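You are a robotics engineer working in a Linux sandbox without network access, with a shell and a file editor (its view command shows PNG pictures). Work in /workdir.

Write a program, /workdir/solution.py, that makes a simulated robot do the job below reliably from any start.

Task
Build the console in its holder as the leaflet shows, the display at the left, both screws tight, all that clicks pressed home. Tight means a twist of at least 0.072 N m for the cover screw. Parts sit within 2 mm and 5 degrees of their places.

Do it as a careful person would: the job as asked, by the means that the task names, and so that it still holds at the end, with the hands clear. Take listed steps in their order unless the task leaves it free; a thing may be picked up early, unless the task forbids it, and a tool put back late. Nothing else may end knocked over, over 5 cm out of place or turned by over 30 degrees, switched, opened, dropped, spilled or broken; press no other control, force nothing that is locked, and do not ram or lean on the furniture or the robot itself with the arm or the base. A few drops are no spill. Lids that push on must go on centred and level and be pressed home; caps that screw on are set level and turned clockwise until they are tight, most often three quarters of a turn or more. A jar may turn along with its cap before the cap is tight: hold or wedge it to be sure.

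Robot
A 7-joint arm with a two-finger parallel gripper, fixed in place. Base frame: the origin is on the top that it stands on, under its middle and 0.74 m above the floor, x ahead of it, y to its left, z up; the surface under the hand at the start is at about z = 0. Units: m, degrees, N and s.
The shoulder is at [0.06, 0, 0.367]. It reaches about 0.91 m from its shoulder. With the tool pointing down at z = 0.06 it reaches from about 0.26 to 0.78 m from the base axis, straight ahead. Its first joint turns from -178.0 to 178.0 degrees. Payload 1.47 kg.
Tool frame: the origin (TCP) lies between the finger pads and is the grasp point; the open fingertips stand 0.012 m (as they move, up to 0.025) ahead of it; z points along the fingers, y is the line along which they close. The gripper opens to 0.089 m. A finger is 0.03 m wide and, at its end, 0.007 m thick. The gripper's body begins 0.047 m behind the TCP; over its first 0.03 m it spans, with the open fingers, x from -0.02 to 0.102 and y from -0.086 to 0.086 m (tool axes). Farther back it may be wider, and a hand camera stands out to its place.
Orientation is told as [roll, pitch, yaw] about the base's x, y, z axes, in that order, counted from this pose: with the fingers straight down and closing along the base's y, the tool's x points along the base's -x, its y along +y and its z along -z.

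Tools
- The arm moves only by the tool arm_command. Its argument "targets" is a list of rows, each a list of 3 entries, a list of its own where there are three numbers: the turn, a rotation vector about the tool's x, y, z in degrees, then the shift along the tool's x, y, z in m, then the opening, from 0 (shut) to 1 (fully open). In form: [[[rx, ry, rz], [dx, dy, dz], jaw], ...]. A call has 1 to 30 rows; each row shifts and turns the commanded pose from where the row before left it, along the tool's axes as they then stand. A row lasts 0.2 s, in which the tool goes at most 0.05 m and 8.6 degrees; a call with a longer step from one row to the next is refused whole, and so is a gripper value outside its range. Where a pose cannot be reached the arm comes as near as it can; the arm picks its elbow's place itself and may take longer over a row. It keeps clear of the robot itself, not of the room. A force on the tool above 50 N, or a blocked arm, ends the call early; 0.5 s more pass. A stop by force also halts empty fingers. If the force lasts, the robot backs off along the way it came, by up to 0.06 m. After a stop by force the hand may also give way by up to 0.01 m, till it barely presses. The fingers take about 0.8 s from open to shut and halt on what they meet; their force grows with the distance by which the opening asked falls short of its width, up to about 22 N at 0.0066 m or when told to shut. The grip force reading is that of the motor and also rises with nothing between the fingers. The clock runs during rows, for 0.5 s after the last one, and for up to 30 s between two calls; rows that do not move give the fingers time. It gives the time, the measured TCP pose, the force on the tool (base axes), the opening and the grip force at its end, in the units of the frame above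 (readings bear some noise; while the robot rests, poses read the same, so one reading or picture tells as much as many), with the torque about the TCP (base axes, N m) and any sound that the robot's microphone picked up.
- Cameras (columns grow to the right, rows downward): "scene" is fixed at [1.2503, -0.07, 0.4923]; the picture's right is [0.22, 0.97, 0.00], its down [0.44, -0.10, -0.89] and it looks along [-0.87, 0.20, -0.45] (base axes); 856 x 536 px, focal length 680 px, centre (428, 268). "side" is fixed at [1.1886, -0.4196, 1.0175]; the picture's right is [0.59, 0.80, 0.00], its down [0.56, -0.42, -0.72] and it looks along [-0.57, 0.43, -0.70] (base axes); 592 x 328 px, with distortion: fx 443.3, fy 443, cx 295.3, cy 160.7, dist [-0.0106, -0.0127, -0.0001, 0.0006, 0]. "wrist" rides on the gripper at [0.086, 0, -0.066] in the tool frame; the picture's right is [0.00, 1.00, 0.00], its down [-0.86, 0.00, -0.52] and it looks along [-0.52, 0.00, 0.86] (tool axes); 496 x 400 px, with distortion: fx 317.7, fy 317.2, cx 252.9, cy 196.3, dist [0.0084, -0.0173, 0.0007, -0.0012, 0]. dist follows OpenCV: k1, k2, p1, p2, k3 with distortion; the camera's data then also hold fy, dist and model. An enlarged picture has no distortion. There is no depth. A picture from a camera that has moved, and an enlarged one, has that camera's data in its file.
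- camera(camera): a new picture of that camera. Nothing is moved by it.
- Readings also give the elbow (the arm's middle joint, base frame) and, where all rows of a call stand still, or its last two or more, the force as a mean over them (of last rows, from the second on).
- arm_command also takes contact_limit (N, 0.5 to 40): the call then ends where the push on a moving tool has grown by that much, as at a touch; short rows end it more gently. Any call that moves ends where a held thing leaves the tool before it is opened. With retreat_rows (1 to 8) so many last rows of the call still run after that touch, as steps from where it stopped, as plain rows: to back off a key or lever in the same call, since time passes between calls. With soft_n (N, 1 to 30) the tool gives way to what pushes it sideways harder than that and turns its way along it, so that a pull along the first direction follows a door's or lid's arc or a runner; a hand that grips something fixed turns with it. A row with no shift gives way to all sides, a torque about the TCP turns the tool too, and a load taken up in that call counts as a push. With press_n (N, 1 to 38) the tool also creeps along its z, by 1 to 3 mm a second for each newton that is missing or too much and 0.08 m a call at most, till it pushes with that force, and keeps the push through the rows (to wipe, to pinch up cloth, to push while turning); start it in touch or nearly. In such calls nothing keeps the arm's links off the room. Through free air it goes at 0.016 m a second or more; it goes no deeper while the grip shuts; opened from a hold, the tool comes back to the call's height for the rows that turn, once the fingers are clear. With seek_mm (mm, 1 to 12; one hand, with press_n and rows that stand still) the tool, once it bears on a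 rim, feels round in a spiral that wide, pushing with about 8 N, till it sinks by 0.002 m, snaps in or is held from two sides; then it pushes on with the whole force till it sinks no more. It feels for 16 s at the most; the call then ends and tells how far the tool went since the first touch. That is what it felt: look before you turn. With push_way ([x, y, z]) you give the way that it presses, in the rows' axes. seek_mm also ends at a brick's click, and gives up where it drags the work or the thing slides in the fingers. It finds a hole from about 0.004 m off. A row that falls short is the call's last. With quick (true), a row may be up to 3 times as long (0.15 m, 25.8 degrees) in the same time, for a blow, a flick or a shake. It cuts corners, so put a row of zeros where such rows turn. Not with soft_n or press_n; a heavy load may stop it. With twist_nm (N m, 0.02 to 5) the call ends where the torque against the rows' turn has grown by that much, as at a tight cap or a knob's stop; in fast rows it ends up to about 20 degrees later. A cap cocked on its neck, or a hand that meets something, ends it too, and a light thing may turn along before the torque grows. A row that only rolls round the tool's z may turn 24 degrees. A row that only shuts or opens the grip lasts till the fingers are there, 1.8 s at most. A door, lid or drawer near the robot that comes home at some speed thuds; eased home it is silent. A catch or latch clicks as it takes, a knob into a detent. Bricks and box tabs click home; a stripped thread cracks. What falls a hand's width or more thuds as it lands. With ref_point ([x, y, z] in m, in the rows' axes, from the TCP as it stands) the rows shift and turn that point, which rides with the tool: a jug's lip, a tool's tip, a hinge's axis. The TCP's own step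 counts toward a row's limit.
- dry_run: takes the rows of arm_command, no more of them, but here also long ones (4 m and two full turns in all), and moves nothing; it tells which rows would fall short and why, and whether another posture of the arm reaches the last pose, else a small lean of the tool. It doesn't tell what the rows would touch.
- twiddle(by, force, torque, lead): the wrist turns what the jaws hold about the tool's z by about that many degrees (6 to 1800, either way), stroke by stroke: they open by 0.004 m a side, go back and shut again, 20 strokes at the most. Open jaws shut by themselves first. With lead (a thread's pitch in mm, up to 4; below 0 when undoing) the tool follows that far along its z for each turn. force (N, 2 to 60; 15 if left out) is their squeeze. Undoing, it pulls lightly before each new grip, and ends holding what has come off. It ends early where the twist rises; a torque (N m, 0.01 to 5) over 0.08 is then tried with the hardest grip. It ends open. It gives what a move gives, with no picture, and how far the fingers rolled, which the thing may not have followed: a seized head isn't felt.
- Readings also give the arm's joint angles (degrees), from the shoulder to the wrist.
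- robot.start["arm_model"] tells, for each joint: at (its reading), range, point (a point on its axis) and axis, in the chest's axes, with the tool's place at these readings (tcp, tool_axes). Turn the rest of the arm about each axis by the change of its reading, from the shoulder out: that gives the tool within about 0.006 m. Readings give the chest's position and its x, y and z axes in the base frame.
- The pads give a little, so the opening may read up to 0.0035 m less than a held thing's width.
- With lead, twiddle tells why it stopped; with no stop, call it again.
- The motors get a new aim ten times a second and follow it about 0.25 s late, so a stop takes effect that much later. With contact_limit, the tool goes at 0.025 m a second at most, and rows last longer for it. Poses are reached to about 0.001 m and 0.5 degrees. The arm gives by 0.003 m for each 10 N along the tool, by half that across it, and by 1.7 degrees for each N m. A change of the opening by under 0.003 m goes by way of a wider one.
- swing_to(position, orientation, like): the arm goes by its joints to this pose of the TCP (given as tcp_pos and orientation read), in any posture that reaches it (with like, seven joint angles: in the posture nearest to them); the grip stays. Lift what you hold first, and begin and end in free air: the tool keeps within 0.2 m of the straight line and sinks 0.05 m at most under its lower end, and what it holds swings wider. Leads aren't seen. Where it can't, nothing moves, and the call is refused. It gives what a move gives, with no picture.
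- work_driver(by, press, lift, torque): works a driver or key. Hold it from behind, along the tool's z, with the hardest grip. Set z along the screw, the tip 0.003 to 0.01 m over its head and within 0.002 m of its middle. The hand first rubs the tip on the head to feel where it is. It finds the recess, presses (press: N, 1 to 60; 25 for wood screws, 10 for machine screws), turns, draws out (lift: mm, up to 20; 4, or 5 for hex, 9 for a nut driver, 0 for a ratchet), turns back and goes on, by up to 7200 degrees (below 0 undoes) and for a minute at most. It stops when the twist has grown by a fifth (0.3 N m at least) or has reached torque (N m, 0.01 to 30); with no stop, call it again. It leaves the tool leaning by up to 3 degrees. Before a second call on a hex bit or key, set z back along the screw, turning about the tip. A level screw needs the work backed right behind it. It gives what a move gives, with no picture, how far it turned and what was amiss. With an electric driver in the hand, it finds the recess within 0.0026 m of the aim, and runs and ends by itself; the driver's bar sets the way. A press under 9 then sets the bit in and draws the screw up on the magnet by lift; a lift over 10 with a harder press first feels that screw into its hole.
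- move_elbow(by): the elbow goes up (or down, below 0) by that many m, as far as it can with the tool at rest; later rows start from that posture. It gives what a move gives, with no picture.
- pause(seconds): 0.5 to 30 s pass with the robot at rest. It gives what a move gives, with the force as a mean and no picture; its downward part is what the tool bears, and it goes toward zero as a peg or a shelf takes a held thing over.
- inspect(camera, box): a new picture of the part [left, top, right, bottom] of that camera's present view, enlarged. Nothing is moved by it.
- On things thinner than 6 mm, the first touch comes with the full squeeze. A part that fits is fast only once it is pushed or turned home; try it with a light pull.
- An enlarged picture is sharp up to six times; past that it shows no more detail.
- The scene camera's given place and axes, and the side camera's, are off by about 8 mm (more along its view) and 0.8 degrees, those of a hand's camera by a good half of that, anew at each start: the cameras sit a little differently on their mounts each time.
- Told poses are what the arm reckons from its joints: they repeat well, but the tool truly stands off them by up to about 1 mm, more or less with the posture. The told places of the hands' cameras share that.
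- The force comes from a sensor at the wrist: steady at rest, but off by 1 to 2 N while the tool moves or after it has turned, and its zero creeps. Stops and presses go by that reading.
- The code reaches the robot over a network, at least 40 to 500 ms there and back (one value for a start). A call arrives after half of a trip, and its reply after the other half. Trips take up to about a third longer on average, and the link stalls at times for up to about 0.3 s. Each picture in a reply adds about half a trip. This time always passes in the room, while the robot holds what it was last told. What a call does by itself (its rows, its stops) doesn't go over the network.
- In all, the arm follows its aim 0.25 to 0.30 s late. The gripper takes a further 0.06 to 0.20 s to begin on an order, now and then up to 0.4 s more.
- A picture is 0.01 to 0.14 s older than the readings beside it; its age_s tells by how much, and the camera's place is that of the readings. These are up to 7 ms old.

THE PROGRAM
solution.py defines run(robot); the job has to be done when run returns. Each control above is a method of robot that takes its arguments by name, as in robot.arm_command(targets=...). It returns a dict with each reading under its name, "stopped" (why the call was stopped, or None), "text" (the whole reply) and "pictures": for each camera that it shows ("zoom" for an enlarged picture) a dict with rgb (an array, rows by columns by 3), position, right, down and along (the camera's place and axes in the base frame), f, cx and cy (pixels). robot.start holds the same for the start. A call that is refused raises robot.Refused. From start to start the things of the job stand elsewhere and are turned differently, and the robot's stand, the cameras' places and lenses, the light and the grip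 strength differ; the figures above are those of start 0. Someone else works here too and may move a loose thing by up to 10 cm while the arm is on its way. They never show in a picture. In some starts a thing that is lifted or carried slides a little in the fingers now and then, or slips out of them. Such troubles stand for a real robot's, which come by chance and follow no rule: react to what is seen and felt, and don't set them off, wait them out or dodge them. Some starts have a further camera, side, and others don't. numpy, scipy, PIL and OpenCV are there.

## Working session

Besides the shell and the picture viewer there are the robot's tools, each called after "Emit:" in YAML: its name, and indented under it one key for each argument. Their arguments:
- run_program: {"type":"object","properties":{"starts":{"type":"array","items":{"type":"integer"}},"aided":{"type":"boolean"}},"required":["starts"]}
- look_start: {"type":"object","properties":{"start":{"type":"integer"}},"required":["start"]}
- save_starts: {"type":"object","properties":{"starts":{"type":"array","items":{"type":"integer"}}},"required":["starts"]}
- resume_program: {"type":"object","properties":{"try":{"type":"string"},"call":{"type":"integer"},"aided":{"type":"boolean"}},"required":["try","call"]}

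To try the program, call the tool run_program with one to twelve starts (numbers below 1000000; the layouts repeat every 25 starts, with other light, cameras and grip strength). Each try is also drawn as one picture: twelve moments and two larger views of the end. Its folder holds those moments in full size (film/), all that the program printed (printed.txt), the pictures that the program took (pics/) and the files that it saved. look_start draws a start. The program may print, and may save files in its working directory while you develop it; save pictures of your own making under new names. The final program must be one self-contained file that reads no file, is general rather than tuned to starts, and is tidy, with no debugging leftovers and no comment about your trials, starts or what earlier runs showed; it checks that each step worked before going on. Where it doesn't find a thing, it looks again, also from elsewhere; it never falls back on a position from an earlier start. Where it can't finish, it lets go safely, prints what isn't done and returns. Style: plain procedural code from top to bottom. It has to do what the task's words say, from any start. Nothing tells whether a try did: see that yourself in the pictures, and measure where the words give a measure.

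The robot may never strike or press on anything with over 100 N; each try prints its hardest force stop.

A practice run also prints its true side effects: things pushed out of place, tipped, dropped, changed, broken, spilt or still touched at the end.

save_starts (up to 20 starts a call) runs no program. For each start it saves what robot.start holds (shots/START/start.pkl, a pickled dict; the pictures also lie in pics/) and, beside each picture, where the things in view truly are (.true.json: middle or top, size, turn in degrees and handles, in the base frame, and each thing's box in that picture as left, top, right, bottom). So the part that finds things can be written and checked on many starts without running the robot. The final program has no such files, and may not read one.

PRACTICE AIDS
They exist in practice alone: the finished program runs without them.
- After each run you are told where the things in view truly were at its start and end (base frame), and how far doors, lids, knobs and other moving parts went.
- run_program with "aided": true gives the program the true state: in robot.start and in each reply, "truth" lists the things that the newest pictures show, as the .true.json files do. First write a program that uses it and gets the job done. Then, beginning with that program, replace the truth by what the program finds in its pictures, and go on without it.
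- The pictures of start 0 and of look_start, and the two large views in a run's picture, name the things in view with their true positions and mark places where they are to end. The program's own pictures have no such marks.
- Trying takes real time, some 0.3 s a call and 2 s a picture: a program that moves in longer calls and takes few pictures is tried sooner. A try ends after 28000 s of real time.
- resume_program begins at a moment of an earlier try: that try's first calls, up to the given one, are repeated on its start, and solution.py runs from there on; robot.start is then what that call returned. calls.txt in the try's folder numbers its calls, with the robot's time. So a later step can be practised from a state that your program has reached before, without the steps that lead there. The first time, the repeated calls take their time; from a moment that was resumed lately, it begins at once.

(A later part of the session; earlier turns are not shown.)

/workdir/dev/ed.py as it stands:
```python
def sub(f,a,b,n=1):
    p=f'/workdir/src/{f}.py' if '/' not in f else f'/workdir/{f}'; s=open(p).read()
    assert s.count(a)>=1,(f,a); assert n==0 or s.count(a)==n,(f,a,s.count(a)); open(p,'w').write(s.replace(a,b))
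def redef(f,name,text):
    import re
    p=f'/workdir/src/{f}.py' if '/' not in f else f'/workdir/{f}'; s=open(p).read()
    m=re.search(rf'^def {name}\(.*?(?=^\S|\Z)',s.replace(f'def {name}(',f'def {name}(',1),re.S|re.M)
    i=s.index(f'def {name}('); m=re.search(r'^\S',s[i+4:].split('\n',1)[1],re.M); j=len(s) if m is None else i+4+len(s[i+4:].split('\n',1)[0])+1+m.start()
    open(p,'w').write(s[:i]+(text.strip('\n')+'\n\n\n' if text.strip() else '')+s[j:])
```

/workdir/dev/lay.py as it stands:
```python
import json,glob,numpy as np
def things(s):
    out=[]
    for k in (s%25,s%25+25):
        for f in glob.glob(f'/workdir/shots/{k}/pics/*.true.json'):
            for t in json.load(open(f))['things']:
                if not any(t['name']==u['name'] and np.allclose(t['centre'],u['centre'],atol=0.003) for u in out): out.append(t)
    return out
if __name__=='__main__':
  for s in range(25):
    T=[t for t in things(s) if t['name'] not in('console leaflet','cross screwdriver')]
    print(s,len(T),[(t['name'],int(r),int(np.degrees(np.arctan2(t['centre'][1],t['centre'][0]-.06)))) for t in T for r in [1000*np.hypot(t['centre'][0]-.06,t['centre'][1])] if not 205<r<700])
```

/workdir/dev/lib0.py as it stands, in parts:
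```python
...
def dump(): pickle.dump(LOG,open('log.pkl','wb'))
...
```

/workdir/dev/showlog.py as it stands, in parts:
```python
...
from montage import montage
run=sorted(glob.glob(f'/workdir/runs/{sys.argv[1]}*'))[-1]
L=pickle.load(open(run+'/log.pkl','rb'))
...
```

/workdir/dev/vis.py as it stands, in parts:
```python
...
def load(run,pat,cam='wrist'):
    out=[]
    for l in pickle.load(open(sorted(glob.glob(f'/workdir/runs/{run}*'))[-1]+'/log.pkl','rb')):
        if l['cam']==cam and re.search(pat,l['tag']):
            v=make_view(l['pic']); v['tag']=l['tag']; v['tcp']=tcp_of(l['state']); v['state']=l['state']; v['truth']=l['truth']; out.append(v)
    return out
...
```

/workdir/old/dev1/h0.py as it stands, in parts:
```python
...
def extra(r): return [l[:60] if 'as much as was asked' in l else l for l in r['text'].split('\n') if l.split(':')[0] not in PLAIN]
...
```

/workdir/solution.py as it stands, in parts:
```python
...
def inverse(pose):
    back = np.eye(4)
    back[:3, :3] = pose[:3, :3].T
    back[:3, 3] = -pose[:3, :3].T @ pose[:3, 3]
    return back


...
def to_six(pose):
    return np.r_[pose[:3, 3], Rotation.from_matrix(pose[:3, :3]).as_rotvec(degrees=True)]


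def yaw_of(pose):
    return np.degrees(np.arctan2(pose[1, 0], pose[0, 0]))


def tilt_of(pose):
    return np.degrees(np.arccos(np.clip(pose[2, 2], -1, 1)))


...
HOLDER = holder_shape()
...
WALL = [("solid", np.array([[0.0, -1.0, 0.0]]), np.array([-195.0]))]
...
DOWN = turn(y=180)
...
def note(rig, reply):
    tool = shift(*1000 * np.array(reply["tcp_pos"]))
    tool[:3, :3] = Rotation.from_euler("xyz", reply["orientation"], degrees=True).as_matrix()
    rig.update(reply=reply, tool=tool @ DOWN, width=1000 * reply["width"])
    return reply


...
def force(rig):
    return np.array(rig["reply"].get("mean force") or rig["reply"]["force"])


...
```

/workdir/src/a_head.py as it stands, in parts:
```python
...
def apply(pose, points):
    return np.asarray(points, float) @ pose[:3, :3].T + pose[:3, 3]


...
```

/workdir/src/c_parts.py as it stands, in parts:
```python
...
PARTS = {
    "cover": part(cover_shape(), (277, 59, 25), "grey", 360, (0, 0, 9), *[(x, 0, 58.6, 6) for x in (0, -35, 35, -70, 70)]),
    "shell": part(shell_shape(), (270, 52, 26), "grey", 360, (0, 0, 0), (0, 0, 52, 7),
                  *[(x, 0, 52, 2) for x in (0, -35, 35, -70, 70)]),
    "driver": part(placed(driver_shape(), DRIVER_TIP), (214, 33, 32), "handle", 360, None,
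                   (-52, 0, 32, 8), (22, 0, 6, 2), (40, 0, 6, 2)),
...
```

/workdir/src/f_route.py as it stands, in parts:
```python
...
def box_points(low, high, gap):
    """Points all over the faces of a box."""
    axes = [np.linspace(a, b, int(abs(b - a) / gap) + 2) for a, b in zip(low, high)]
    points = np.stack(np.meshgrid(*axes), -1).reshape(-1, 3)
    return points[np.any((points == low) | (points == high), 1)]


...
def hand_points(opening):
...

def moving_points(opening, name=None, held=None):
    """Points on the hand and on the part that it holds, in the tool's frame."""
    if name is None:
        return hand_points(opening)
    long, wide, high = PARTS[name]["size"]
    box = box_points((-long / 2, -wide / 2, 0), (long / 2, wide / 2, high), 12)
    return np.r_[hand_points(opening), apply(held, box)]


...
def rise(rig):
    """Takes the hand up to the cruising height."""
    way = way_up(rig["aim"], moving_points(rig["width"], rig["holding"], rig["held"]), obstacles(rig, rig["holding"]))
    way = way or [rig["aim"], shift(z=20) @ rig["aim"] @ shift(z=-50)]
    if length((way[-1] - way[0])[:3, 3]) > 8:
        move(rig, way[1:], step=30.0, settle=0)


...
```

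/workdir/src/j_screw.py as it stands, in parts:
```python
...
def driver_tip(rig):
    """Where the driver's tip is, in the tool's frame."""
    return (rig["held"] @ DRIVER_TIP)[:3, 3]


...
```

```bash
cd /workdir; cat src/j_screw.py src/k_run.py; cat dev/h0.py dev/p3.py dev/d2.py dev/ed.py
```

```text
# ---------------------------------------------------------------- the screwdriver
# It is taken steeply from behind and then tipped on the table till it points along the fingers.

STEEP = 58.0
FROM_BEHIND = shift(-70, 0, 26.3) @ turn(z=180) @ DOWN @ turn(y=STEEP)
STROKE = 270.0
LONG_STROKES = 6
BIT_PUSH = 8.0
TIGHT = 0.12
SCREW_HEIGHT = 17.5
SCREW_TRAVEL = 4.8


def driver_grips(pose):
    return [(pose, FROM_BEHIND, 33, 0)]


def driver_tip(rig):
    """Where the driver's tip is, in the tool's frame."""
    return (rig["held"] @ DRIVER_TIP)[:3, 3]


def slant_of(rig):
    """The angle by which the driver's tip stands off the tool's axis, toward the camera."""
    return np.degrees(np.arctan2(*driver_tip(rig)[[0, 2]]))


def measure_driver(rig, swivel):
    """Measures how the driver sits in the hand; tells whether it was seen well."""
    shape, tip = driver_shape(), rig["tool"] @ rig["held"] @ DRIVER_TIP
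    views = [look(rig, corners((33 + 6 * swivel, 33, 206), tip, 8)), look(rig, corners((20 + 6 * swivel, 20, 40), tip, 10))]
    fits = []
    for tilt in np.arange(-swivel, swivel + 0.1, 0.75):
        pose = rig["tool"] @ turn(y=tilt) @ rig["held"] @ DRIVER_TIP
        pose = search(shape, [pose], views[0], (3, 3, 2 + swivel), pose)[0]
        for reach in (2, 0.8):
            pose, share = refine(shape, pose, views, (2, 1, 2, 1, 2, 0.01), pose @ shift(z=165), reach)
        fits.append((pose, share))
    pose, share = max(fits, key=lambda fit: fit[1])
    if share > 0.6:
        rig["held"] = inverse(rig["tool"]) @ pose @ inverse(DRIVER_TIP)
    return share > 0.6 or (swivel < 9 and measure_driver(rig, 9))


def tipping_pose(rig, site, slant):
    """The tool's pose, turned as the site is, with the driver at this slant and its tip on the site."""
    return site @ shift(*-apply(turn(y=slant), (0, 0, length(driver_tip(rig)))))


def tipping_site(rig, lean, slants, near):
    """A spot on the table, and a way to lean the hand, where there is room to tip the driver through these slants."""
    things, hand = obstacles(rig, "driver"), hand_points(33 + FINGER_ROOM)
    for spot in free_spots(rig, "driver", near):
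        for yaw in (0, 30, -30, 60, -60, 90, -90, 120, -120, 150, -150, 180):
            site = spot @ turn(z=180 + yaw) @ DOWN @ turn(y=lean)
            tools = [tipping_pose(rig, site, slant) for slant in slants]
            drivers = [site @ turn(y=slant) @ turn(x=180) @ inverse(DRIVER_TIP) for slant in slants]
            if all(in_reach(tool, 25) and cv2.pointPolygonTest(rig["table"], tuple(tool[:2, 3]), True) > 45 for tool in tools):
                if min(gaps_to(things[1:], hand, tools).min(), gaps_to(things[1:], part_points("driver"), drivers).min()) > 20:
                    if all(attainable(rig, tool, hand, things) for tool in tools):
                        return site
    raise RuntimeError("there is no room on the table to turn the screwdriver")


def tip_driver(rig, lean, slant, near):
    """Sets the driver's tip on the table and lowers the hand round it, so that it swivels between the fingers."""
    site = tipping_site(rig, lean, (slant_of(rig), slant), near)
    if not carry(rig, shift(z=25) @ tipping_pose(rig, site, slant_of(rig)) @ rig["held"]):
        return False
    measure_driver(rig, 3)
    first = slant_of(rig)
    move(rig, [shift(z=10) @ tipping_pose(rig, site, first)])
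    touch(rig, shift(z=-3) @ tipping_pose(rig, site, first), 2.0)
    move(rig, [shift(z=-1) @ tipping_pose(rig, site, angle) for angle in np.linspace(first, slant, 9)], step=6.0)
    rig["held"] = turn(y=slant - first) @ rig["held"]
    return still_held(rig)


def line_up_driver(rig):
    """Swivels the driver till its tip lies on the tool's axis; tells whether it does."""
    if not tip_driver(rig, -42, 4, rig["tool"]):
        return False
    for _ in range(4):
        measure_driver(rig, 2.25)
        tip = driver_tip(rig)
        if tip[0] < 1.5:
            break
        move(rig, [rig["aim"] @ shift(tip[0] - 0.7, 0, tip[2] - length(tip))], step=5.0)
        rig["held"] = turn(y=-slant_of(rig)) @ rig["held"]
    return still_held(rig)


def lay_driver_down(rig, near):
    if tip_driver(rig, STEEP, 23.0, near):
        tip = rig["tool"] @ rig["held"] @ DRIVER_TIP
        release(rig, upright(*tip[:2, 3], 0, yaw_of(rig["tool"])) @ shift(-DRIVER_TIP[0, 3]), 14)


def over_screw(rig, name, roll, height):
    """The tool's pose on a screw's axis, with the driver's tip this high over the head of the loose screw."""
    head = seat_of(rig, name) @ shift(z=SCREW_HEIGHT)
    return upright(*head[:2, 3], head[2, 3] + height + driver_tip(rig)[2], bearing_of(head) + roll + 180) @ DOWN


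def tip_height(rig, name):
    return rig["tool"][2, 3] - over_screw(rig, name, 0, 0)[2, 3]


def drive(rig, name, roll, angle):
    """Turns the bit clockwise from this roll while pushing on it; gives the twist that it then bears."""
    height = tip_height(rig, name)
    turned = np.r_[0, np.linspace(2, angle - 2, int(angle / 12) + 2), angle, angle]
    poses = [bearing_down(rig, over_screw(rig, name, roll - part, height - part / 450), BIT_PUSH) for part in turned]
    guard = {"twist_nm": 0.3} if angle > 30 else {}
    reply = note(rig, rig["robot"].arm_command(targets=rows_through(rig["aim"], poses, 0), **guard))
    rig["aim"] = rig["tool"] if reply["stopped"] else poses[-1]
    return reply["wrist_torque"][2]


def stroke(rig, name, careful):
    """Sets the bit into the screw, turns it as far as the wrist goes or till it is tight, and lifts the bit out.

    Gives the twist that was reached.
    """
    roll, twist, tare = STROKE / 2, 0.0, rig["reply"]["wrist_torque"][2]
    touch(rig, shift(z=-9 - tip_height(rig, name)) @ rig["aim"], 2.5)
    swing(rig, over_screw(rig, name, roll, tip_height(rig, name)))
    while roll > -STROKE / 2 - 25 * (twist > 0.035) and twist < TIGHT and still_held(rig):
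        angle = 6.0 if twist > 0.035 else min(18.0 if careful else 90.0 if roll > 100 else 180.0, roll + STROKE / 2)
        twist = drive(rig, name, roll, angle) - tare
        roll = wrap(yaw_of(rig["tool"]) - bearing_of(rig["tool"])) if rig["reply"]["stopped"] else roll - angle
    height = tip_height(rig, name)
    for _ in range(8):
        if rig["reply"]["wrist_torque"][2] - tare > 0.025:
            roll += 1.0
            move(rig, [bearing_down(rig, over_screw(rig, name, roll, height), 4)], settle=1)
    move(rig, [over_screw(rig, name, roll, height), over_screw(rig, name, roll, height + 7)], step=4.0, settle=0)
    return twist


def screw_sunk(rig, name):
    """How far a screw has gone in from where it stood loose, or None if it is not seen on its axis."""
    shape, seat = PARTS[name]["shape"], seat_of(rig, name)
    view = close_view(rig, name, seat, 14)
    measure_built(rig, "cover", view, seat)
    seat, others = seat_of(rig, name), built_shapes(rig, name)
    pose = search(shape, [seat @ shift(z=-2)], view, (0, 0, 4.5), others=others, grain=0.2)[0]
    pose, share = refine(shape, pose, [view], (0.05, 0.05, 1, 0.01, 0.01, 0.01), others=others)
    return seat[2, 3] - pose[2, 3] if share > FITS - 0.1 else None


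def tighten(rig, name):
    """Runs a screw down with the driver till it bears the twist; tells whether it does."""
    if not carry(rig, over_screw(rig, name, STROKE / 2, 12) @ rig["held"]):
        return False
    for count in range(18):
        if count % 4 == 0:
            measure_driver(rig, 1.5)
            measure_built(rig, "cover", close_view(rig, name, seat_of(rig, name), 20), seat_of(rig, name))
        height = min(5.0, tip_height(rig, name))
        move(rig, [over_screw(rig, name, STROKE / 2, height) @ shift(*-driver_tip(rig)[:2] * (count % 4 == 0))], settle=1)
        twist = stroke(rig, name, rig["strokes"][name] >= LONG_STROKES)
        rig["strokes"][name] += 1
        if twist >= TIGHT or not still_held(rig):
            return twist >= TIGHT
        angles = np.array(rig["reply"]["joint angles"]) - [0, 0, 0, 0, 0, 0, STROKE]
        swing(rig, over_screw(rig, name, STROKE / 2, tip_height(rig, name)), angles)
    raise RuntimeError(f"the {name} does not get tight")


def put_driver_back(rig, home):
    for _ in range(5):
        locate(rig, "driver")
        if relocate(rig, "driver", [home, *(home @ shift(x, y) for x in (15, 30) for y in (0, 15, -15))]):
            return
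    raise RuntimeError("the screwdriver could not be put back")


def tighten_screws(rig):
    locate(rig, "driver")
    home, loose = rig["poses"]["driver"], ["left screw", "right screw"]
    for _ in range(4):
        fetch(rig, "driver", driver_grips)
        if line_up_driver(rig):
            while loose and still_held(rig) and tighten(rig, loose[0]):
                loose.pop(0)
        if still_held(rig):
            lay_driver_down(rig, home)
        if not loose:
            put_driver_back(rig, home)
            return
    raise RuntimeError("the screws could not be tightened")


# ---------------------------------------------------------------- the job

STEPS = ["shell", "display board", "key board", "beeper", "green button", "yellow button", "red button", "cover",
         "left screw", "right screw", "tightening the screws", "window", "knob", "safety tag"]


def new_rig(robot):
    rig = {"robot": robot, "model": robot.start["arm_model"], "wrist": make_view(robot.start["pictures"]["wrist"]),
           "opening": WIDE_OPEN, "holding": None, "held": None, "finger views": [], "table": np.zeros((0, 2)),
           "fixtures": {}, "poses": {}, "last seen": {}, "misses": [], "built": [],
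           "strokes": {"left screw": 0, "right screw": 0}}
    note(rig, robot.start)
    rig.update(aim=rig["tool"], mount=inverse(rig["tool"]) @ rig["wrist"]["told"])
    return rig


def stand_clear(rig):
    """Sets down what the hand still holds, and lifts the hand away."""
    if still_held(rig):
        if rig["holding"] == "driver" and driver_tip(rig)[2] > 150:
            lay_driver_down(rig, rig["tool"])
        else:
            put_aside(rig)
    rise(rig)


def run(robot):
    rig, steps = new_rig(robot), list(STEPS)
    try:
        survey(rig)
        while steps:
            if steps[0] in PARTS:
                fit_part(rig, steps[0])
            else:
                tighten_screws(rig)
            steps.pop(0)
        print("The console is built.")
    except (RuntimeError, robot.Refused) as trouble:
        print(f"Stopped because {trouble}. Not done: {', '.join(steps)}.")
    try:
        stand_clear(rig)
    except (RuntimeError, robot.Refused) as trouble:
        print(f"The hand could not stand clear: {trouble}.")

# ---- dev harness
import pickle, time, traceback
np.set_printoptions(precision=2,suppress=True,linewidth=170)
LOG=[]; TAG=['']; LAST=[None]; SCENE=[None]
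_look=look
def look(rig,points=None):
    v=_look(rig,points)
    LOG.append(dict({k:v[k] for k in('f','centre','pose','tool','told')},png=cv2.imencode('.png',v['rgb'])[1],tag=TAG[0],width=rig['width'],mount=rig['mount'])); v['log']=LOG[-1]; v['log']['fits']=[]
    return v
class Spy:
    def __init__(s,r): s.r=r; s.start=r.start; s.Refused=r.Refused
    def __getattr__(s,k):
        def f(**a):
            try: LAST[0]=r=getattr(s.r,k)(**a)
            except s.Refused as e: print('   REFUSED',k,str(e)[:200]); raise
            return r
        return f
def new_rig(robot):
    rig={'robot':Spy(robot),'opening':WIDE_OPEN}; note(rig,robot.start); rig['aim']=rig['tool']; rig['model']=robot.start['arm_model']
    pics=robot.start.get('pictures') or {}
    rig['wrist']=make_view(pics['wrist'] if 'wrist' in pics else robot.camera(camera='wrist')['pictures']['wrist']); rig['mount']=inverse(rig['tool'])@rig['wrist']['told']
    SCENE[0]=pics['scene'] if 'scene' in pics else robot.camera(camera='scene')['pictures']['scene']
    return rig
def run(robot):
    rig=new_rig(robot)
    try: job(rig)
    except Exception: traceback.print_exc()
    pickle.dump(LOG,open('log.pkl','wb'))
_pan=panorama
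def panorama(rig):
    n=len(LOG); v=_pan(rig); del LOG[n:]
    LOG.append(dict({k:v[k] for k in('f','centre','pose','tool','told')},png=cv2.imencode('.png',v['rgb'])[1],tag='pan',width=rig['width'],mount=rig['mount'],fits=[])); v['log']=LOG[-1]
    return v
def job(rig):
    rig.update(poses={},fixtures={},holding=None,held=None)
    b=bearing_of(blue_frame(make_view(SCENE[0]))); F=[]; V=[]
    for db,*rest in OVERVIEWS:
        ok=travel(rig,vantage(b+db,*rest)); move(rig,[rig['aim']],settle=0)
        F=F or calibrate_mount(rig); V.append(panorama(rig)); print(ok,len(F),end=' ')
    H=blue_frame(V[0]); H,sh=refine(HOLDER,H,V[:1],(5,5,.5,.01,.01,2),reach=2.5); print('%.2f'%sh,end=' ')
    L,sh=find_leaflet(H,V); print('leaflet %.2f'%sh,end=' ')
    rig['fixtures']={'leaflet':(LEAFLET_BULK,L),'wall':(WALL,L)}
    for db,*rest in FURTHER_VIEWS[:2]:
        print(travel(rig,vantage(b+db,*rest)),end=' '); move(rig,[rig['aim']],settle=0); panorama(rig)
"""offline planner test on all layouts"""
import sys; AA=sys.argv[1:]; sys.argv=['x']; __name__='t'
exec(open('/workdir/dev/d1.py').read())
def world(s):
    st=pickle.load(open(f'/workdir/shots/{s}/start.pkl','rb')); T=truth(s); P={}
    v=make_view(st['pictures']['scene']); H=blue_frame(v)
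    # correct the scene camera by the true boxes
    import json; tj=json.load(open(f'/workdir/shots/{s}/pics/000_scene.true.json'))
    for n,Q in T:
        P['left screw' if n=='screw' and 'left screw' not in P else 'right screw' if n=='screw' else n]=Q
    c=v['light']; R,G,B=c[...,0],c[...,1],c[...,2]
    m=((G>1.6*B)&(R>1.6*B)&(R<1.4*G)&(R>120)); Y=on_level(v,np.argwhere(m)[:,::-1],11); d=length(Y[:,:2]-P['yellow button'][:2,3]); 
    off=np.zeros(2)
    if d.min()<60: q=Y[d.argmin()]; off=P['yellow button'][:2,3]-np.median(Y[length(Y-q)<45,:2],0)
    H=shift(*off)@H
    if H[:2,1]@H[:2,3]<0: H=H@turn(z=180)
    L=P.pop('console leaflet',None)
    if L is not None and H[:3,0]@L[:3,0]<0: H=H@turn(z=180)
    L=L@shift(0,-96.5) if L is not None else H@shift(0,300,-8)
    for n in('left screw','right screw'):
        if n in P and P[n][2,3]>5 and 'screw block' not in P: P['screw block']=P[n]@shift(17,0,-8)
    tab=apply(H,[(-550,-230,0),(480,-230,0),(480,450,0),(-550,450,0)])[:,:2].astype(np.float32)
    return dict(model=st['arm_model'],holder=H,poses=P,table=tab,fixtures={'leaflet':(LEAFLET_BULK,L),'wall':(WALL,L),'holder':(HOLDER_BULK,H)},built=[])
for s in map(int,AA):
    rig=world(s); out=[]; t0=time.process_time()
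    for n in STEPS:
        if n not in PARTS: n='driver'
        if n not in rig['poses']:
            out.append(f'(no {n})')
            if n!='driver': rig['poses'][n]=seat_of(rig,n)
            continue
        f=driver_grips if n=='driver' else lambda p:fitting_grips(rig,n,p)
        if not next(workable(rig,n,f(rig['poses'][n])),None):
            try:
                (p,g,w),goal=plan_move(rig,n,resting_places(rig,n,f)); out.append(f'{n} r{length(p[:2,3]-[60,0]):.0f} l{np.degrees(np.arcsin((p@g)[2,0])):.0f} w{w}')
            except RuntimeError as e: out.append(f'!!{n} r{length(rig["poses"][n][:2,3]-[60,0]):.0f} g{len(f(np.eye(4)))}')
        if n=='driver':
            rig['held']=inverse(FROM_BEHIND)
            try: tipping_site(rig,-42,(25,4),rig['poses'][n]); tipping_site(rig,58,(0,23),rig['poses'][n])
            except RuntimeError: out.append('!!site')
        else: rig['poses'][n]=seat_of(rig,n)
    print(s,'%.0fs'%(time.process_time()-t0),'; '.join(out),flush=True)
def sub(f,a,b,n=1):
    p=f'/workdir/src/{f}.py' if '/' not in f else f'/workdir/{f}'; s=open(p).read()
    assert s.count(a)>=1,(f,a); assert n==0 or s.count(a)==n,(f,a,s.count(a)); open(p,'w').write(s.replace(a,b))
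def redef(f,name,text):
    import re
    p=f'/workdir/src/{f}.py' if '/' not in f else f'/workdir/{f}'; s=open(p).read()
    m=re.search(rf'^def {name}\(.*?(?=^\S|\Z)',s.replace(f'def {name}(',f'def {name}(',1),re.S|re.M)
    i=s.index(f'def {name}('); m=re.search(r'^\S',s[i+4:].split('\n',1)[1],re.M); j=len(s) if m is None else i+4+len(s[i+4:].split('\n',1)[0])+1+m.start()
    open(p,'w').write(s[:i]+(text.strip('\n')+'\n\n\n' if text.strip() else '')+s[j:])
```

```bash
cd /workdir; python - <<'E'
exec(open('/workdir/dev/ed.py').read())
redef('f_route','moving_points','''
def part_points(name):
    long, wide, high = PARTS[name]["size"]
    return box_points((-long / 2, -wide / 2, 0), (long / 2, wide / 2, high), 12)


def moving_points(rig):
    """Points on the hand and on the part that it holds, in the tool's frame."""
    hand = hand_points(rig["width"])
    return np.r_[hand, apply(rig["held"], part_points(rig["holding"]))] if rig["holding"] else hand
''')
sub('f_route','moving_points(rig["width"], rig["holding"], rig["held"])','moving_points(rig)',2)
E
cat dev/d1.py; cat dev/v2.py; export OMP_NUM_THREADS=1 OPENBLAS_NUM_THREADS=1; time (seq 0 24 | xargs -P2 -n13 python dev/d2.py | sort -n)
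```

```text
"""offline detection test on logged panoramas"""
import sys; A=sys.argv[1:]; sys.argv=['x']
exec(open('/workdir/dev/v2.py').read())
from lay import things
N={'console shell':'shell','console cover':'cover','display window':'window','speed knob':'knob','cross screwdriver':'driver','cover screw':'screw'}
def truth(s): return [(N.get(t['name'],t['name']),upright(1000*t['centre'][0],1000*t['centre'][1],1000*t['foot_top_z'][0],t['yaw'])) for t in things(s)]
def err(T,name,P):
    c=[(length((Q-P)[:3,3]),wrap(yaw_of(Q)-yaw_of(P),PARTS[name]['period']) if PARTS[name]['period'] else 0) for n,Q in T if name.endswith(n)]
    return min(c) if c else (0,0)
_s=sightings; REC={}
def sightings(rig,view,name):
    f=_s(rig,view,name); REC.setdefault(name,[]).extend((sh,P) for P,sh in f); return f
def test(run,pic=False):
    s=int(run.split('start')[1]); V=logof(run,'pan'); T=truth(s); t0=time.process_time()
    for v in V: v['hiders'].append((STAND,np.eye(4)))
    H=blue_frame(V[0]); H,sh=refine(HOLDER,H,V[:1],(5,5,.5,.01,.01,2),reach=2.5); L,sl=find_leaflet(H,V[:3])
    if H[:3,0]@L[:3,0]<0: H=H@turn(z=180)
    rig=dict(holder=H,poses={},table=np.zeros((0,2)),fixtures={'leaflet':(LEAFLET_BULK,L),'wall':(WALL,L),'holder':(HOLDER_BULK,H)})
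    out=[]
    for vs in [V[:3]]+[[v] for v in V[3:]]:
        REC.clear(); had=set(rig['poses']); spot_parts(rig,vs)
        for n in PARTS:
            if n in had: continue
            R=[(sh,err(T,n,P)) for sh,P in REC.get(n,[])]; good=max([sh for sh,e in R if e[0]<7 and abs(e[1])<12],default=0); bad=max([sh for sh,e in R if not(e[0]<7 and abs(e[1])<12)],default=0)
            flag='' if n in rig['poses'] and good>bad else '!WRONG' if n in rig['poses'] else '?'
            out.append(f"{n[:5]}{flag} {good*100:.0f}/{bad*100:.0f}")
        out.append('|')
    print(s,'%.0fs'%(time.process_time()-t0),' '.join(out))
    if pic: save([overlay(v,[(PARTS[n]['shape'],P) for n,P in rig['poses'].items()]+[(LEAFLET,L)],1,1)//(2-v['open'][...,None]) for v in V[:4]],2,.7)
    return rig,V
if __name__=='__main__':
    for r in A: test(r.split('/')[-1],len(A)==1)
import sys,pickle,glob,re,time
sys.path.insert(0,'/workdir/dev')
exec(open('/workdir/dev/vis.py').read())
for f in sorted(glob.glob('/workdir/src/*.py')): exec(open(f).read())
def logof(run,pat='.'):
    out=[]
    for i,l in enumerate(pickle.load(open(sorted(glob.glob(f'/workdir/runs/{run}')or glob.glob(f'/workdir/runs/{run}*'))[-1]+'/log.pkl','rb'))):
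        if re.search(pat,f"{i}:{l['tag']}"):
            rgb=cv2.imdecode(l['png'],1); out.append(dict(l,i=i,rgb=rgb,light=rgb.astype(np.float32),hiders=[(finger_solids(l['width']),l['tool'])] if 'mount' in l else []))
    return out
def shape_of(n): return n if not isinstance(n,str) else PARTS[n]['shape'] if n in PARTS else HOLDER
if __name__=='__main__' and sys.argv[0].endswith('v2.py'):
    V=logof(sys.argv[1],sys.argv[2]); a=sys.argv[3:]+[None]*3; cols=int(a[0] or 4); sc=float(a[1] or 1)
    ims=[overlay(v,[] if a[2] else [(shape_of(n),T) for n,T in v['fits']],max(1,int(sc)),.7) for v in V]
    if any('mount' in v for v in V): ims=[i if 'mount' in v else cv2.resize(i[:,96:760],(496*max(1,int(sc)),400*max(1,int(sc))),interpolation=cv2.INTER_AREA) for i,v in zip(ims,V)]
    save(ims,cols,min(sc,1),labels=[f"{v['i']}:{v['tag']}" for v in V]); print(len(V))
0 2s display board r99 l56 w60; left screw r750 l15 w9; (no driver); knob r708 l15 w23.5
1 4s yellow button r720 l24 w14; red button r724 l15 w14; left screw r772 l24 w9; driver r641 l-0 w32; window r185 l-15 w34; safety tag r573 l-15 w18
2 2s left screw r745 l15 w9; driver r790 l32 w6
3 2s display board r195 l-15 w24; driver r760 l15 w6
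4 3s key board r794 l24 w6; beeper r755 l15 w13; cover r209 l-0 w58.6; driver r188 l-0 w6
5 2s key board r719 l-0 w6; left screw r220 l-15 w9; (no driver); window r815 l40 w71.5
6 1s (no driver); window r142 l-24 w34
7 2s display board r208 l-15 w24; cover r719 l-0 w58.6; (no driver); window r260 l-15 w34; safety tag r739 l15 w6
8 2s green button r204 l-15 w14; yellow button r148 l-24 w14; left screw r181 l-15 w9; (no right screw)
9 3s key board r164 l-15 w12; left screw r746 l15 w9; right screw r778 l24 w9; driver r766 l15 w6
10 3s shell r713 l15 w52; green button r118 l56 w14; yellow button r213 l-15 w14; left screw r216 l-15 w9; right screw r135 l56 w9; (no driver); window r789 l40 w71.5
11 2s key board r741 l15 w12; right screw r183 l-15 w9; window r769 l40 w34
12 1s key board r272 l-15 w12; (no driver)
13 3s display board r759 l15 w24; beeper r767 l24 w13; green button r221 l-15 w14; yellow button r217 l-15 w14; left screw r211 l-15 w9; (no right screw); (no driver); window r767 l24 w34
14 2s key board r717 l-0 w6; left screw r171 l-15 w9; (no right screw); window r754 l15 w71.5
15 2s left screw r163 l-32 w9; right screw r147 l56 w9; window r809 l40 w71.5; !!knob r556 g48
16 3s display board r735 l15 w24; key board r730 l15 w12; left screw r159 l-15 w9; right screw r168 l-15 w9
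17 2s left screw r197 l-15 w9; (no driver); window r792 l48 w71.5; knob r180 l-15 w23.5
18 2s shell r742 l15 w52; yellow button r181 l-15 w14; (no right screw); window r798 l40 w71.5
19 1s display board r199 l-15 w24; key board r153 l-15 w12; (no driver)
20 2s beeper r730 l15 w13; left screw r175 l-15 w9; (no right screw); (no driver); safety tag r208 l-15 w6
21 2s shell r737 l15 w52; display board r747 l15 w24; left screw r218 l-15 w9; right screw r189 l-15 w9; (no driver)
22 1s beeper r798 l32 w13; (no driver); window r814 l40 w71.5
23 3s display board r794 l32 w60; yellow button r144 l-24 w14; left screw r207 l-15 w9; right screw r152 l-24 w9; (no driver); window r722 l15 w71.5
24 1s key board r167 l-15 w12; right screw r778 l24 w9; (no driver)
real	0m28.415s
user	0m53.182s
sys	0m0.183s
```

```bash
cd /workdir; cat > dev/h1.py <<'E'

# ---- dev harness
import pickle, time, traceback, base64, zlib
np.set_printoptions(precision=1,suppress=True,linewidth=200)
LOG=[]; STACK=[]; CALLS=[0]; NOW=[0.0]; TRACE=[]; RIGS={}
def say(*a):
    TRACE.append('%4d %6.1f '%(CALLS[0],NOW[0])+'  '*len(STACK)+' '.join(str(x) for x in a))
def short(x):
    if isinstance(x,np.ndarray) and x.shape==(4,4):
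        return '<%.1f %.1f %.1f y%.1f t%.1f>'%(*x[:3,3],yaw_of(x),min(tilt_of(x),tilt_of(x@DOWN)))
    if isinstance(x,(float,np.floating)): return '%.3g'%x if abs(x)<10 else '%.1f'%x
    if isinstance(x,(tuple,list)): return '('+' '.join(short(y) for y in x[:5])+')'
    if isinstance(x,dict) or callable(x) or hasattr(x,'__next__'): return ''
    return str(x)
def keep(rig,v,tag):
    LOG.append(dict({k:v[k] for k in('f','centre','pose','tool','told')},png=cv2.imencode('.png',v['rgb'])[1],tag=tag,width=rig['width'],mount=rig['mount'],fits=[])); v['log']=LOG[-1]; v['n']=len(LOG)-1
_look=look
def look(rig,points=None):
    v=_look(rig,points)
    if 'panorama' not in STACK: keep(rig,v,'/'.join(s[:9] for s in STACK[-2:])+':'+str(CALLS[0]))
    return v
_pan=panorama
def panorama(rig):
    STACK.append('panorama'); v=_pan(rig); STACK.pop(); keep(rig,v,'pan'); say('panorama',len(LOG)-1); return v
_refine=refine
def refine(shape,pose,views,*a,**k):
    r=_refine(shape,pose,views,*a,**k)
    if not set(STACK)&{'spot_parts','calibrate_mount','find_leaflet'}:
        n=next((n for n in PARTS if PARTS[n]['shape'] is shape),'holder' if shape is HOLDER else shape)
        for v in views:
            if 'log' in v: v['log']['fits']=[f for f in v['log']['fits'] if not(f[0] is n or (isinstance(n,str) and f[0]==n))]+[(n,r[0])]
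        if 'measure_driver' not in STACK: say('refine',n if isinstance(n,str) else '',[v.get('n') for v in views],'%.2f'%r[1],to_six(inverse(pose)@r[0]).round(2).tolist())
    return r
def traced(name,extra=None):
    f=globals()[name]
    def g(*a,**k):
        at=len(TRACE); say(name,*[short(x) for x in a]); STACK.append(name)
        try: r=f(*a,**k)
        finally: STACK.pop()
        tail='-> '+short(r)+(' '+extra(a[0]) if extra else '')
        if len(TRACE)==at+1: TRACE[-1]+=' '+tail
        else: say(name,tail)
        return r
    globals()[name]=g
FORCE=lambda rig:'F%s w%.1f'%(force(rig),rig['width'])
for n in 'survey holder_bearing calibrate_mount find_leaflet polish_mount travel approach relocate set_down put_in offer press_home looks_seated put_aside fetch tip_driver line_up_driver lay_driver_down put_driver_back plan_move screw_sunk tipping_site'.split():
    if n in globals(): traced(n)
for n in 'take release lower push'.split(): traced(n,FORCE)
traced('check_grip',lambda rig:str(to_six(rig['held'])))
traced('measure_driver',lambda rig:str(driver_tip(rig)))
traced('drive',lambda rig:FORCE(rig)+' z%.1f'%rig['tool'][2,3])
traced('stroke')
_spot=spot_parts
def spot_parts(rig,views):
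    had=set(rig['poses']); STACK.append('spot_parts'); _spot(rig,views); STACK.pop()
    for n in rig['poses']:
        if n not in had: say('spotted',n,short(rig['poses'][n]))
    for v in views: v['log']['fits']=list(rig['poses'].items())
    say('unknown:',[n for n in PARTS if n not in rig['poses']])
def marked(name):
    f=globals()[name]
    def g(rig,*a):
        RIGS[CALLS[0]]=pickle.dumps((name,a,{k:v for k,v in rig.items() if k not in('robot','reply','finger views','wrist')},{k:v for k,v in rig['wrist'].items() if k in('f','centre','told')}))
        return f(rig,*a)
    globals()[name]=g; traced(name)
for n in('fit_part','tighten_screws','tighten'): marked(n)
class Spy:
    def __init__(s,r): s.r=r; s.start=r.start; s.Refused=r.Refused
    def __getattr__(s,k):
        def f(**a):
            CALLS[0]+=1
            try: r=getattr(s.r,k)(**a)
            except s.Refused as e: say('!REFUSED',k,str(e)[:200]); raise
            NOW[0]=r.get('time',NOW[0])
            if r.get('stopped') and 'contact_limit' not in a: say('!STOP',k,r['stopped'][:160])
            for l in r['text'].splitlines():
                if l.startswith('heard'): say('!'+l[:100] if 'snap' not in l else l[:60])
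            return r
        return f
_run=run
def run(robot):
    t=time.process_time()
    try: _run(Spy(robot))
    except Exception: traceback.print_exc()
    print('calls',CALLS[0],'time %.0f cpu %.0f'%(NOW[0],time.process_time()-t),'odd',sum('!' in l for l in TRACE))
    pickle.dump(LOG,open('log.pkl','wb')); pickle.dump(RIGS,open('rigs.pkl','wb')); open('trace.txt','w').write('\n'.join(TRACE)+'\n')
E
cat > dev/mk.py <<'E'
"""mk.py            -> solution.py with harness
mk.py RUN CALL   -> resume harness
mk.py final"""
import sys,glob,pickle,base64,zlib
s=''.join(open(f).read() for f in sorted(glob.glob('/workdir/src/[a-z]_*.py')))
if sys.argv[1:]!=['final']: s+=open('/workdir/dev/h1.py').read()
if len(sys.argv)>2:
    R=pickle.load(open(glob.glob(f'/workdir/runs/{sys.argv[1]}*')[0]+'/rigs.pkl','rb')); c=int(sys.argv[2])
    s+=f'''
_nm,_a,_rig,_w=pickle.loads(zlib.decompress(base64.b64decode({base64.b64encode(zlib.compress(R[c]))!r})))
CALLS[0]={c}
def new_rig(robot):
    rig=dict(_rig,robot=robot,wrist=dict(_w,rgb=np.zeros((400,496,3),np.uint8))); rig['finger views']=[0]; note(rig,robot.start if 'tcp_pos' in robot.start else robot.pause(seconds=0.5))
    rig['fixtures']['wall']=(WALL,rig['fixtures']['wall'][1])
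    return rig
def survey(rig): pass
STEPS=STEPS[STEPS.index(_a[0]) if _nm=='fit_part' else 10:]
'''
    if len(sys.argv)>3: s+=f'STEPS=STEPS[:{sys.argv[3]}]\n'
open('/workdir/solution.py','w').write(s)
E
python dev/mk.py; python -c "
import sys; sys.path.insert(0,'.'); import solution"; python -m pyflakes solution.py 2>&1 | head
```

```text
python3.13: No module named pyflakes
```

Emit:
run_program:
  starts: [3,6,12]

```text
start 3: the program ran to its end; ended at 57 s after 54 calls; force stops 0; side effects: none; picture: runs/027_start3/film.png
truly, at the start (base frame, m): console shell middle [0.435, 0.062, 0.013], turned -177.0 degrees; display board middle [0.254, -0.014, 0.008], turned 176.0 degrees; key board middle [0.348, -0.24, 0.017], turned 177.0 degrees; console cover middle [0.722, -0.197, 0.013], turned -45.0 degrees; green button middle [0.471, -0.256, 0.011], turned -110.0 degrees; yellow button middle [0.587, -0.045, 0.011], turned -164.0 degrees; red button middle [0.39, -0.155, 0.011], turned 33.0 degrees; cover screw middle [0.591, -0.292, 0.009], turned 1.0 degrees; cover screw middle [0.629, -0.319, 0.009], turned 44.0 degrees; beeper middle [0.323, 0.187, 0.008], turned -77.0 degrees; display window middle [0.258, 0.234, 0.005], turned -126.0 degrees; speed knob middle [0.666, -0.027, 0.008], turned -2.0 degrees; safety tag middle [0.539, -0.313, 0.012], turned -91.0 degrees; cross screwdriver middle [0.803, -0.158, 0.015], turned 137.0 degrees
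truly, at the end (base frame, m): console shell middle [0.435, 0.062, 0.013], turned -177.0 degrees; display board middle [0.254, -0.014, 0.008], turned 176.0 degrees; key board middle [0.348, -0.24, 0.017], turned 177.0 degrees; console cover middle [0.722, -0.197, 0.013], turned -45.0 degrees; green button middle [0.471, -0.256, 0.011], turned -110.0 degrees; yellow button middle [0.587, -0.045, 0.011], turned -164.0 degrees; red button middle [0.39, -0.155, 0.011], turned 33.0 degrees; cover screw middle [0.591, -0.292, 0.009], turned 1.0 degrees; cover screw middle [0.629, -0.319, 0.009], turned 44.0 degrees; display window middle [0.258, 0.234, 0.005], turned -126.0 degrees; speed knob middle [0.666, -0.027, 0.008], turned -2.0 degrees; safety tag middle [0.539, -0.313, 0.012], turned -91.0 degrees; console leaflet middle [0.752, 0.105, 0.133], turned -42.0 degrees
Stopped because the holder could not be measured. Not done: shell, display board, key board, beeper, green button, yellow button, red button, cover, left screw, right screw, tightening the screws, window, knob, safety tag.
calls 54 time 56 cpu 6 odd 0

start 6: the program ran to its end; ended at 37 s after 54 calls; force stops 0; side effects: none; picture: runs/027_start6/film.png
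truly, at the start (base frame, m): console shell middle [0.496, 0.113, 0.013], turned -49.0 degrees; display board middle [0.374, 0.086, 0.008], turned -148.0 degrees; key board middle [0.316, -0.144, 0.017], turned 52.0 degrees; console cover middle [0.664, -0.171, 0.013], turned -46.0 degrees; green button middle [0.52, -0.01, 0.011], turned 104.0 degrees; yellow button middle [0.625, -0.366, 0.011], turned 89.0 degrees; red button middle [0.641, -0.008, 0.011], turned 169.0 degrees; cover screw middle [0.591, -0.393, 0.009], turned -158.0 degrees; cover screw middle [0.465, -0.388, 0.009], turned -86.0 degrees; beeper middle [0.333, 0.194, 0.008], turned 140.0 degrees; display window middle [0.199, 0.029, 0.005], turned 5.0 degrees; speed knob middle [0.606, -0.271, 0.008], turned -59.0 degrees; safety tag middle [0.382, -0.184, 0.012], turned -33.0 degrees
truly, at the end (base frame, m): console shell middle [0.496, 0.113, 0.013], turned -49.0 degrees; display board middle [0.374, 0.086, 0.008], turned -148.0 degrees; key board middle [0.316, -0.144, 0.017], turned 52.0 degrees; console cover middle [0.664, -0.171, 0.013], turned -46.0 degrees; green button middle [0.52, -0.01, 0.011], turned 104.0 degrees; yellow button middle [0.625, -0.366, 0.011], turned 89.0 degrees; red button middle [0.641, -0.008, 0.011], turned 169.0 degrees; cover screw middle [0.591, -0.393, 0.009], turned -158.0 degrees; cover screw middle [0.465, -0.388, 0.009], turned -86.0 degrees; beeper middle [0.333, 0.194, 0.008], turned 140.0 degrees; display window middle [0.199, 0.029, 0.005], turned 5.0 degrees; speed knob middle [0.606, -0.271, 0.008], turned -59.0 degrees; safety tag middle [0.382, -0.184, 0.012], turned -33.0 degrees; cross screwdriver middle [0.741, -0.107, 0.015], turned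 136.0 degrees
Stopped because the holder could not be measured. Not done: shell, display board, key board, beeper, green button, yellow button, red button, cover, left screw, right screw, tightening the screws, window, knob, safety tag.
calls 54 time 37 cpu 6 odd 0

start 12: the program ran to its end; ended at 464 s after 390 calls; force stops 0; side effects: none; picture: runs/027_start12/film.png
truly, at the start (base frame, m): console shell middle [0.265, 0.412, 0.013], turned 1.0 degrees; display board middle [0.313, 0.076, 0.008], turned -65.0 degrees; key board middle [-0.031, 0.256, 0.017], turned -104.0 degrees; console cover middle [0.586, 0.377, 0.013], turned 3.0 degrees; green button middle [0.668, 0.206, 0.011], turned -65.0 degrees; yellow button middle [0.477, 0.085, 0.011], turned -32.0 degrees; red button middle [0.494, 0.173, 0.011], turned -150.0 degrees; cover screw middle [0.525, 0.137, 0.009], turned 84.0 degrees; cover screw middle [0.616, 0.148, 0.009], turned -4.0 degrees; beeper middle [0.12, 0.35, 0.008], turned 32.0 degrees; display window middle [0.199, 0.277, 0.005], turned -102.0 degrees; speed knob middle [0.442, 0.127, 0.008], turned -131.0 degrees; safety tag middle [0.61, 0.215, 0.012], turned -148.0 degrees; console leaflet middle [0.349, 0.61, 0.133], turned 1.0 degrees
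truly, at the end (base frame, m): console shell middle [0.421, 0.25, 0.021], turned 0.0 degrees; display board middle [0.352, 0.249, 0.023], turned 0.0 degrees; key board middle [0.457, 0.249, 0.032], turned 0.0 degrees; console cover middle [0.42, 0.249, 0.03], turned 0.0 degrees; green button middle [0.421, 0.249, 0.033], turned -81.0 degrees; yellow button middle [0.442, 0.249, 0.033], turned -47.0 degrees; red button middle [0.463, 0.249, 0.033], turned -180.0 degrees; cover screw middle [0.297, 0.25, 0.037], turned 69.0 degrees; cover screw middle [0.545, 0.25, 0.037], turned -20.0 degrees; display window middle [0.199, 0.277, 0.005], turned -102.0 degrees; speed knob middle [0.442, 0.127, 0.008], turned -131.0 degrees; safety tag middle [0.61, 0.215, 0.012], turned -148.0 degrees; cross screwdriver middle [0.194, 0.408, 0.015], turned 0.0 degrees; console leaflet middle [0.349, 0.61, 0.133], turned 1.0 degrees
Stopped because the arm found no way to carry the driver. Not done: tightening the screws, window, knob, safety tag.
calls 390 time 464 cpu 31 odd 0
```

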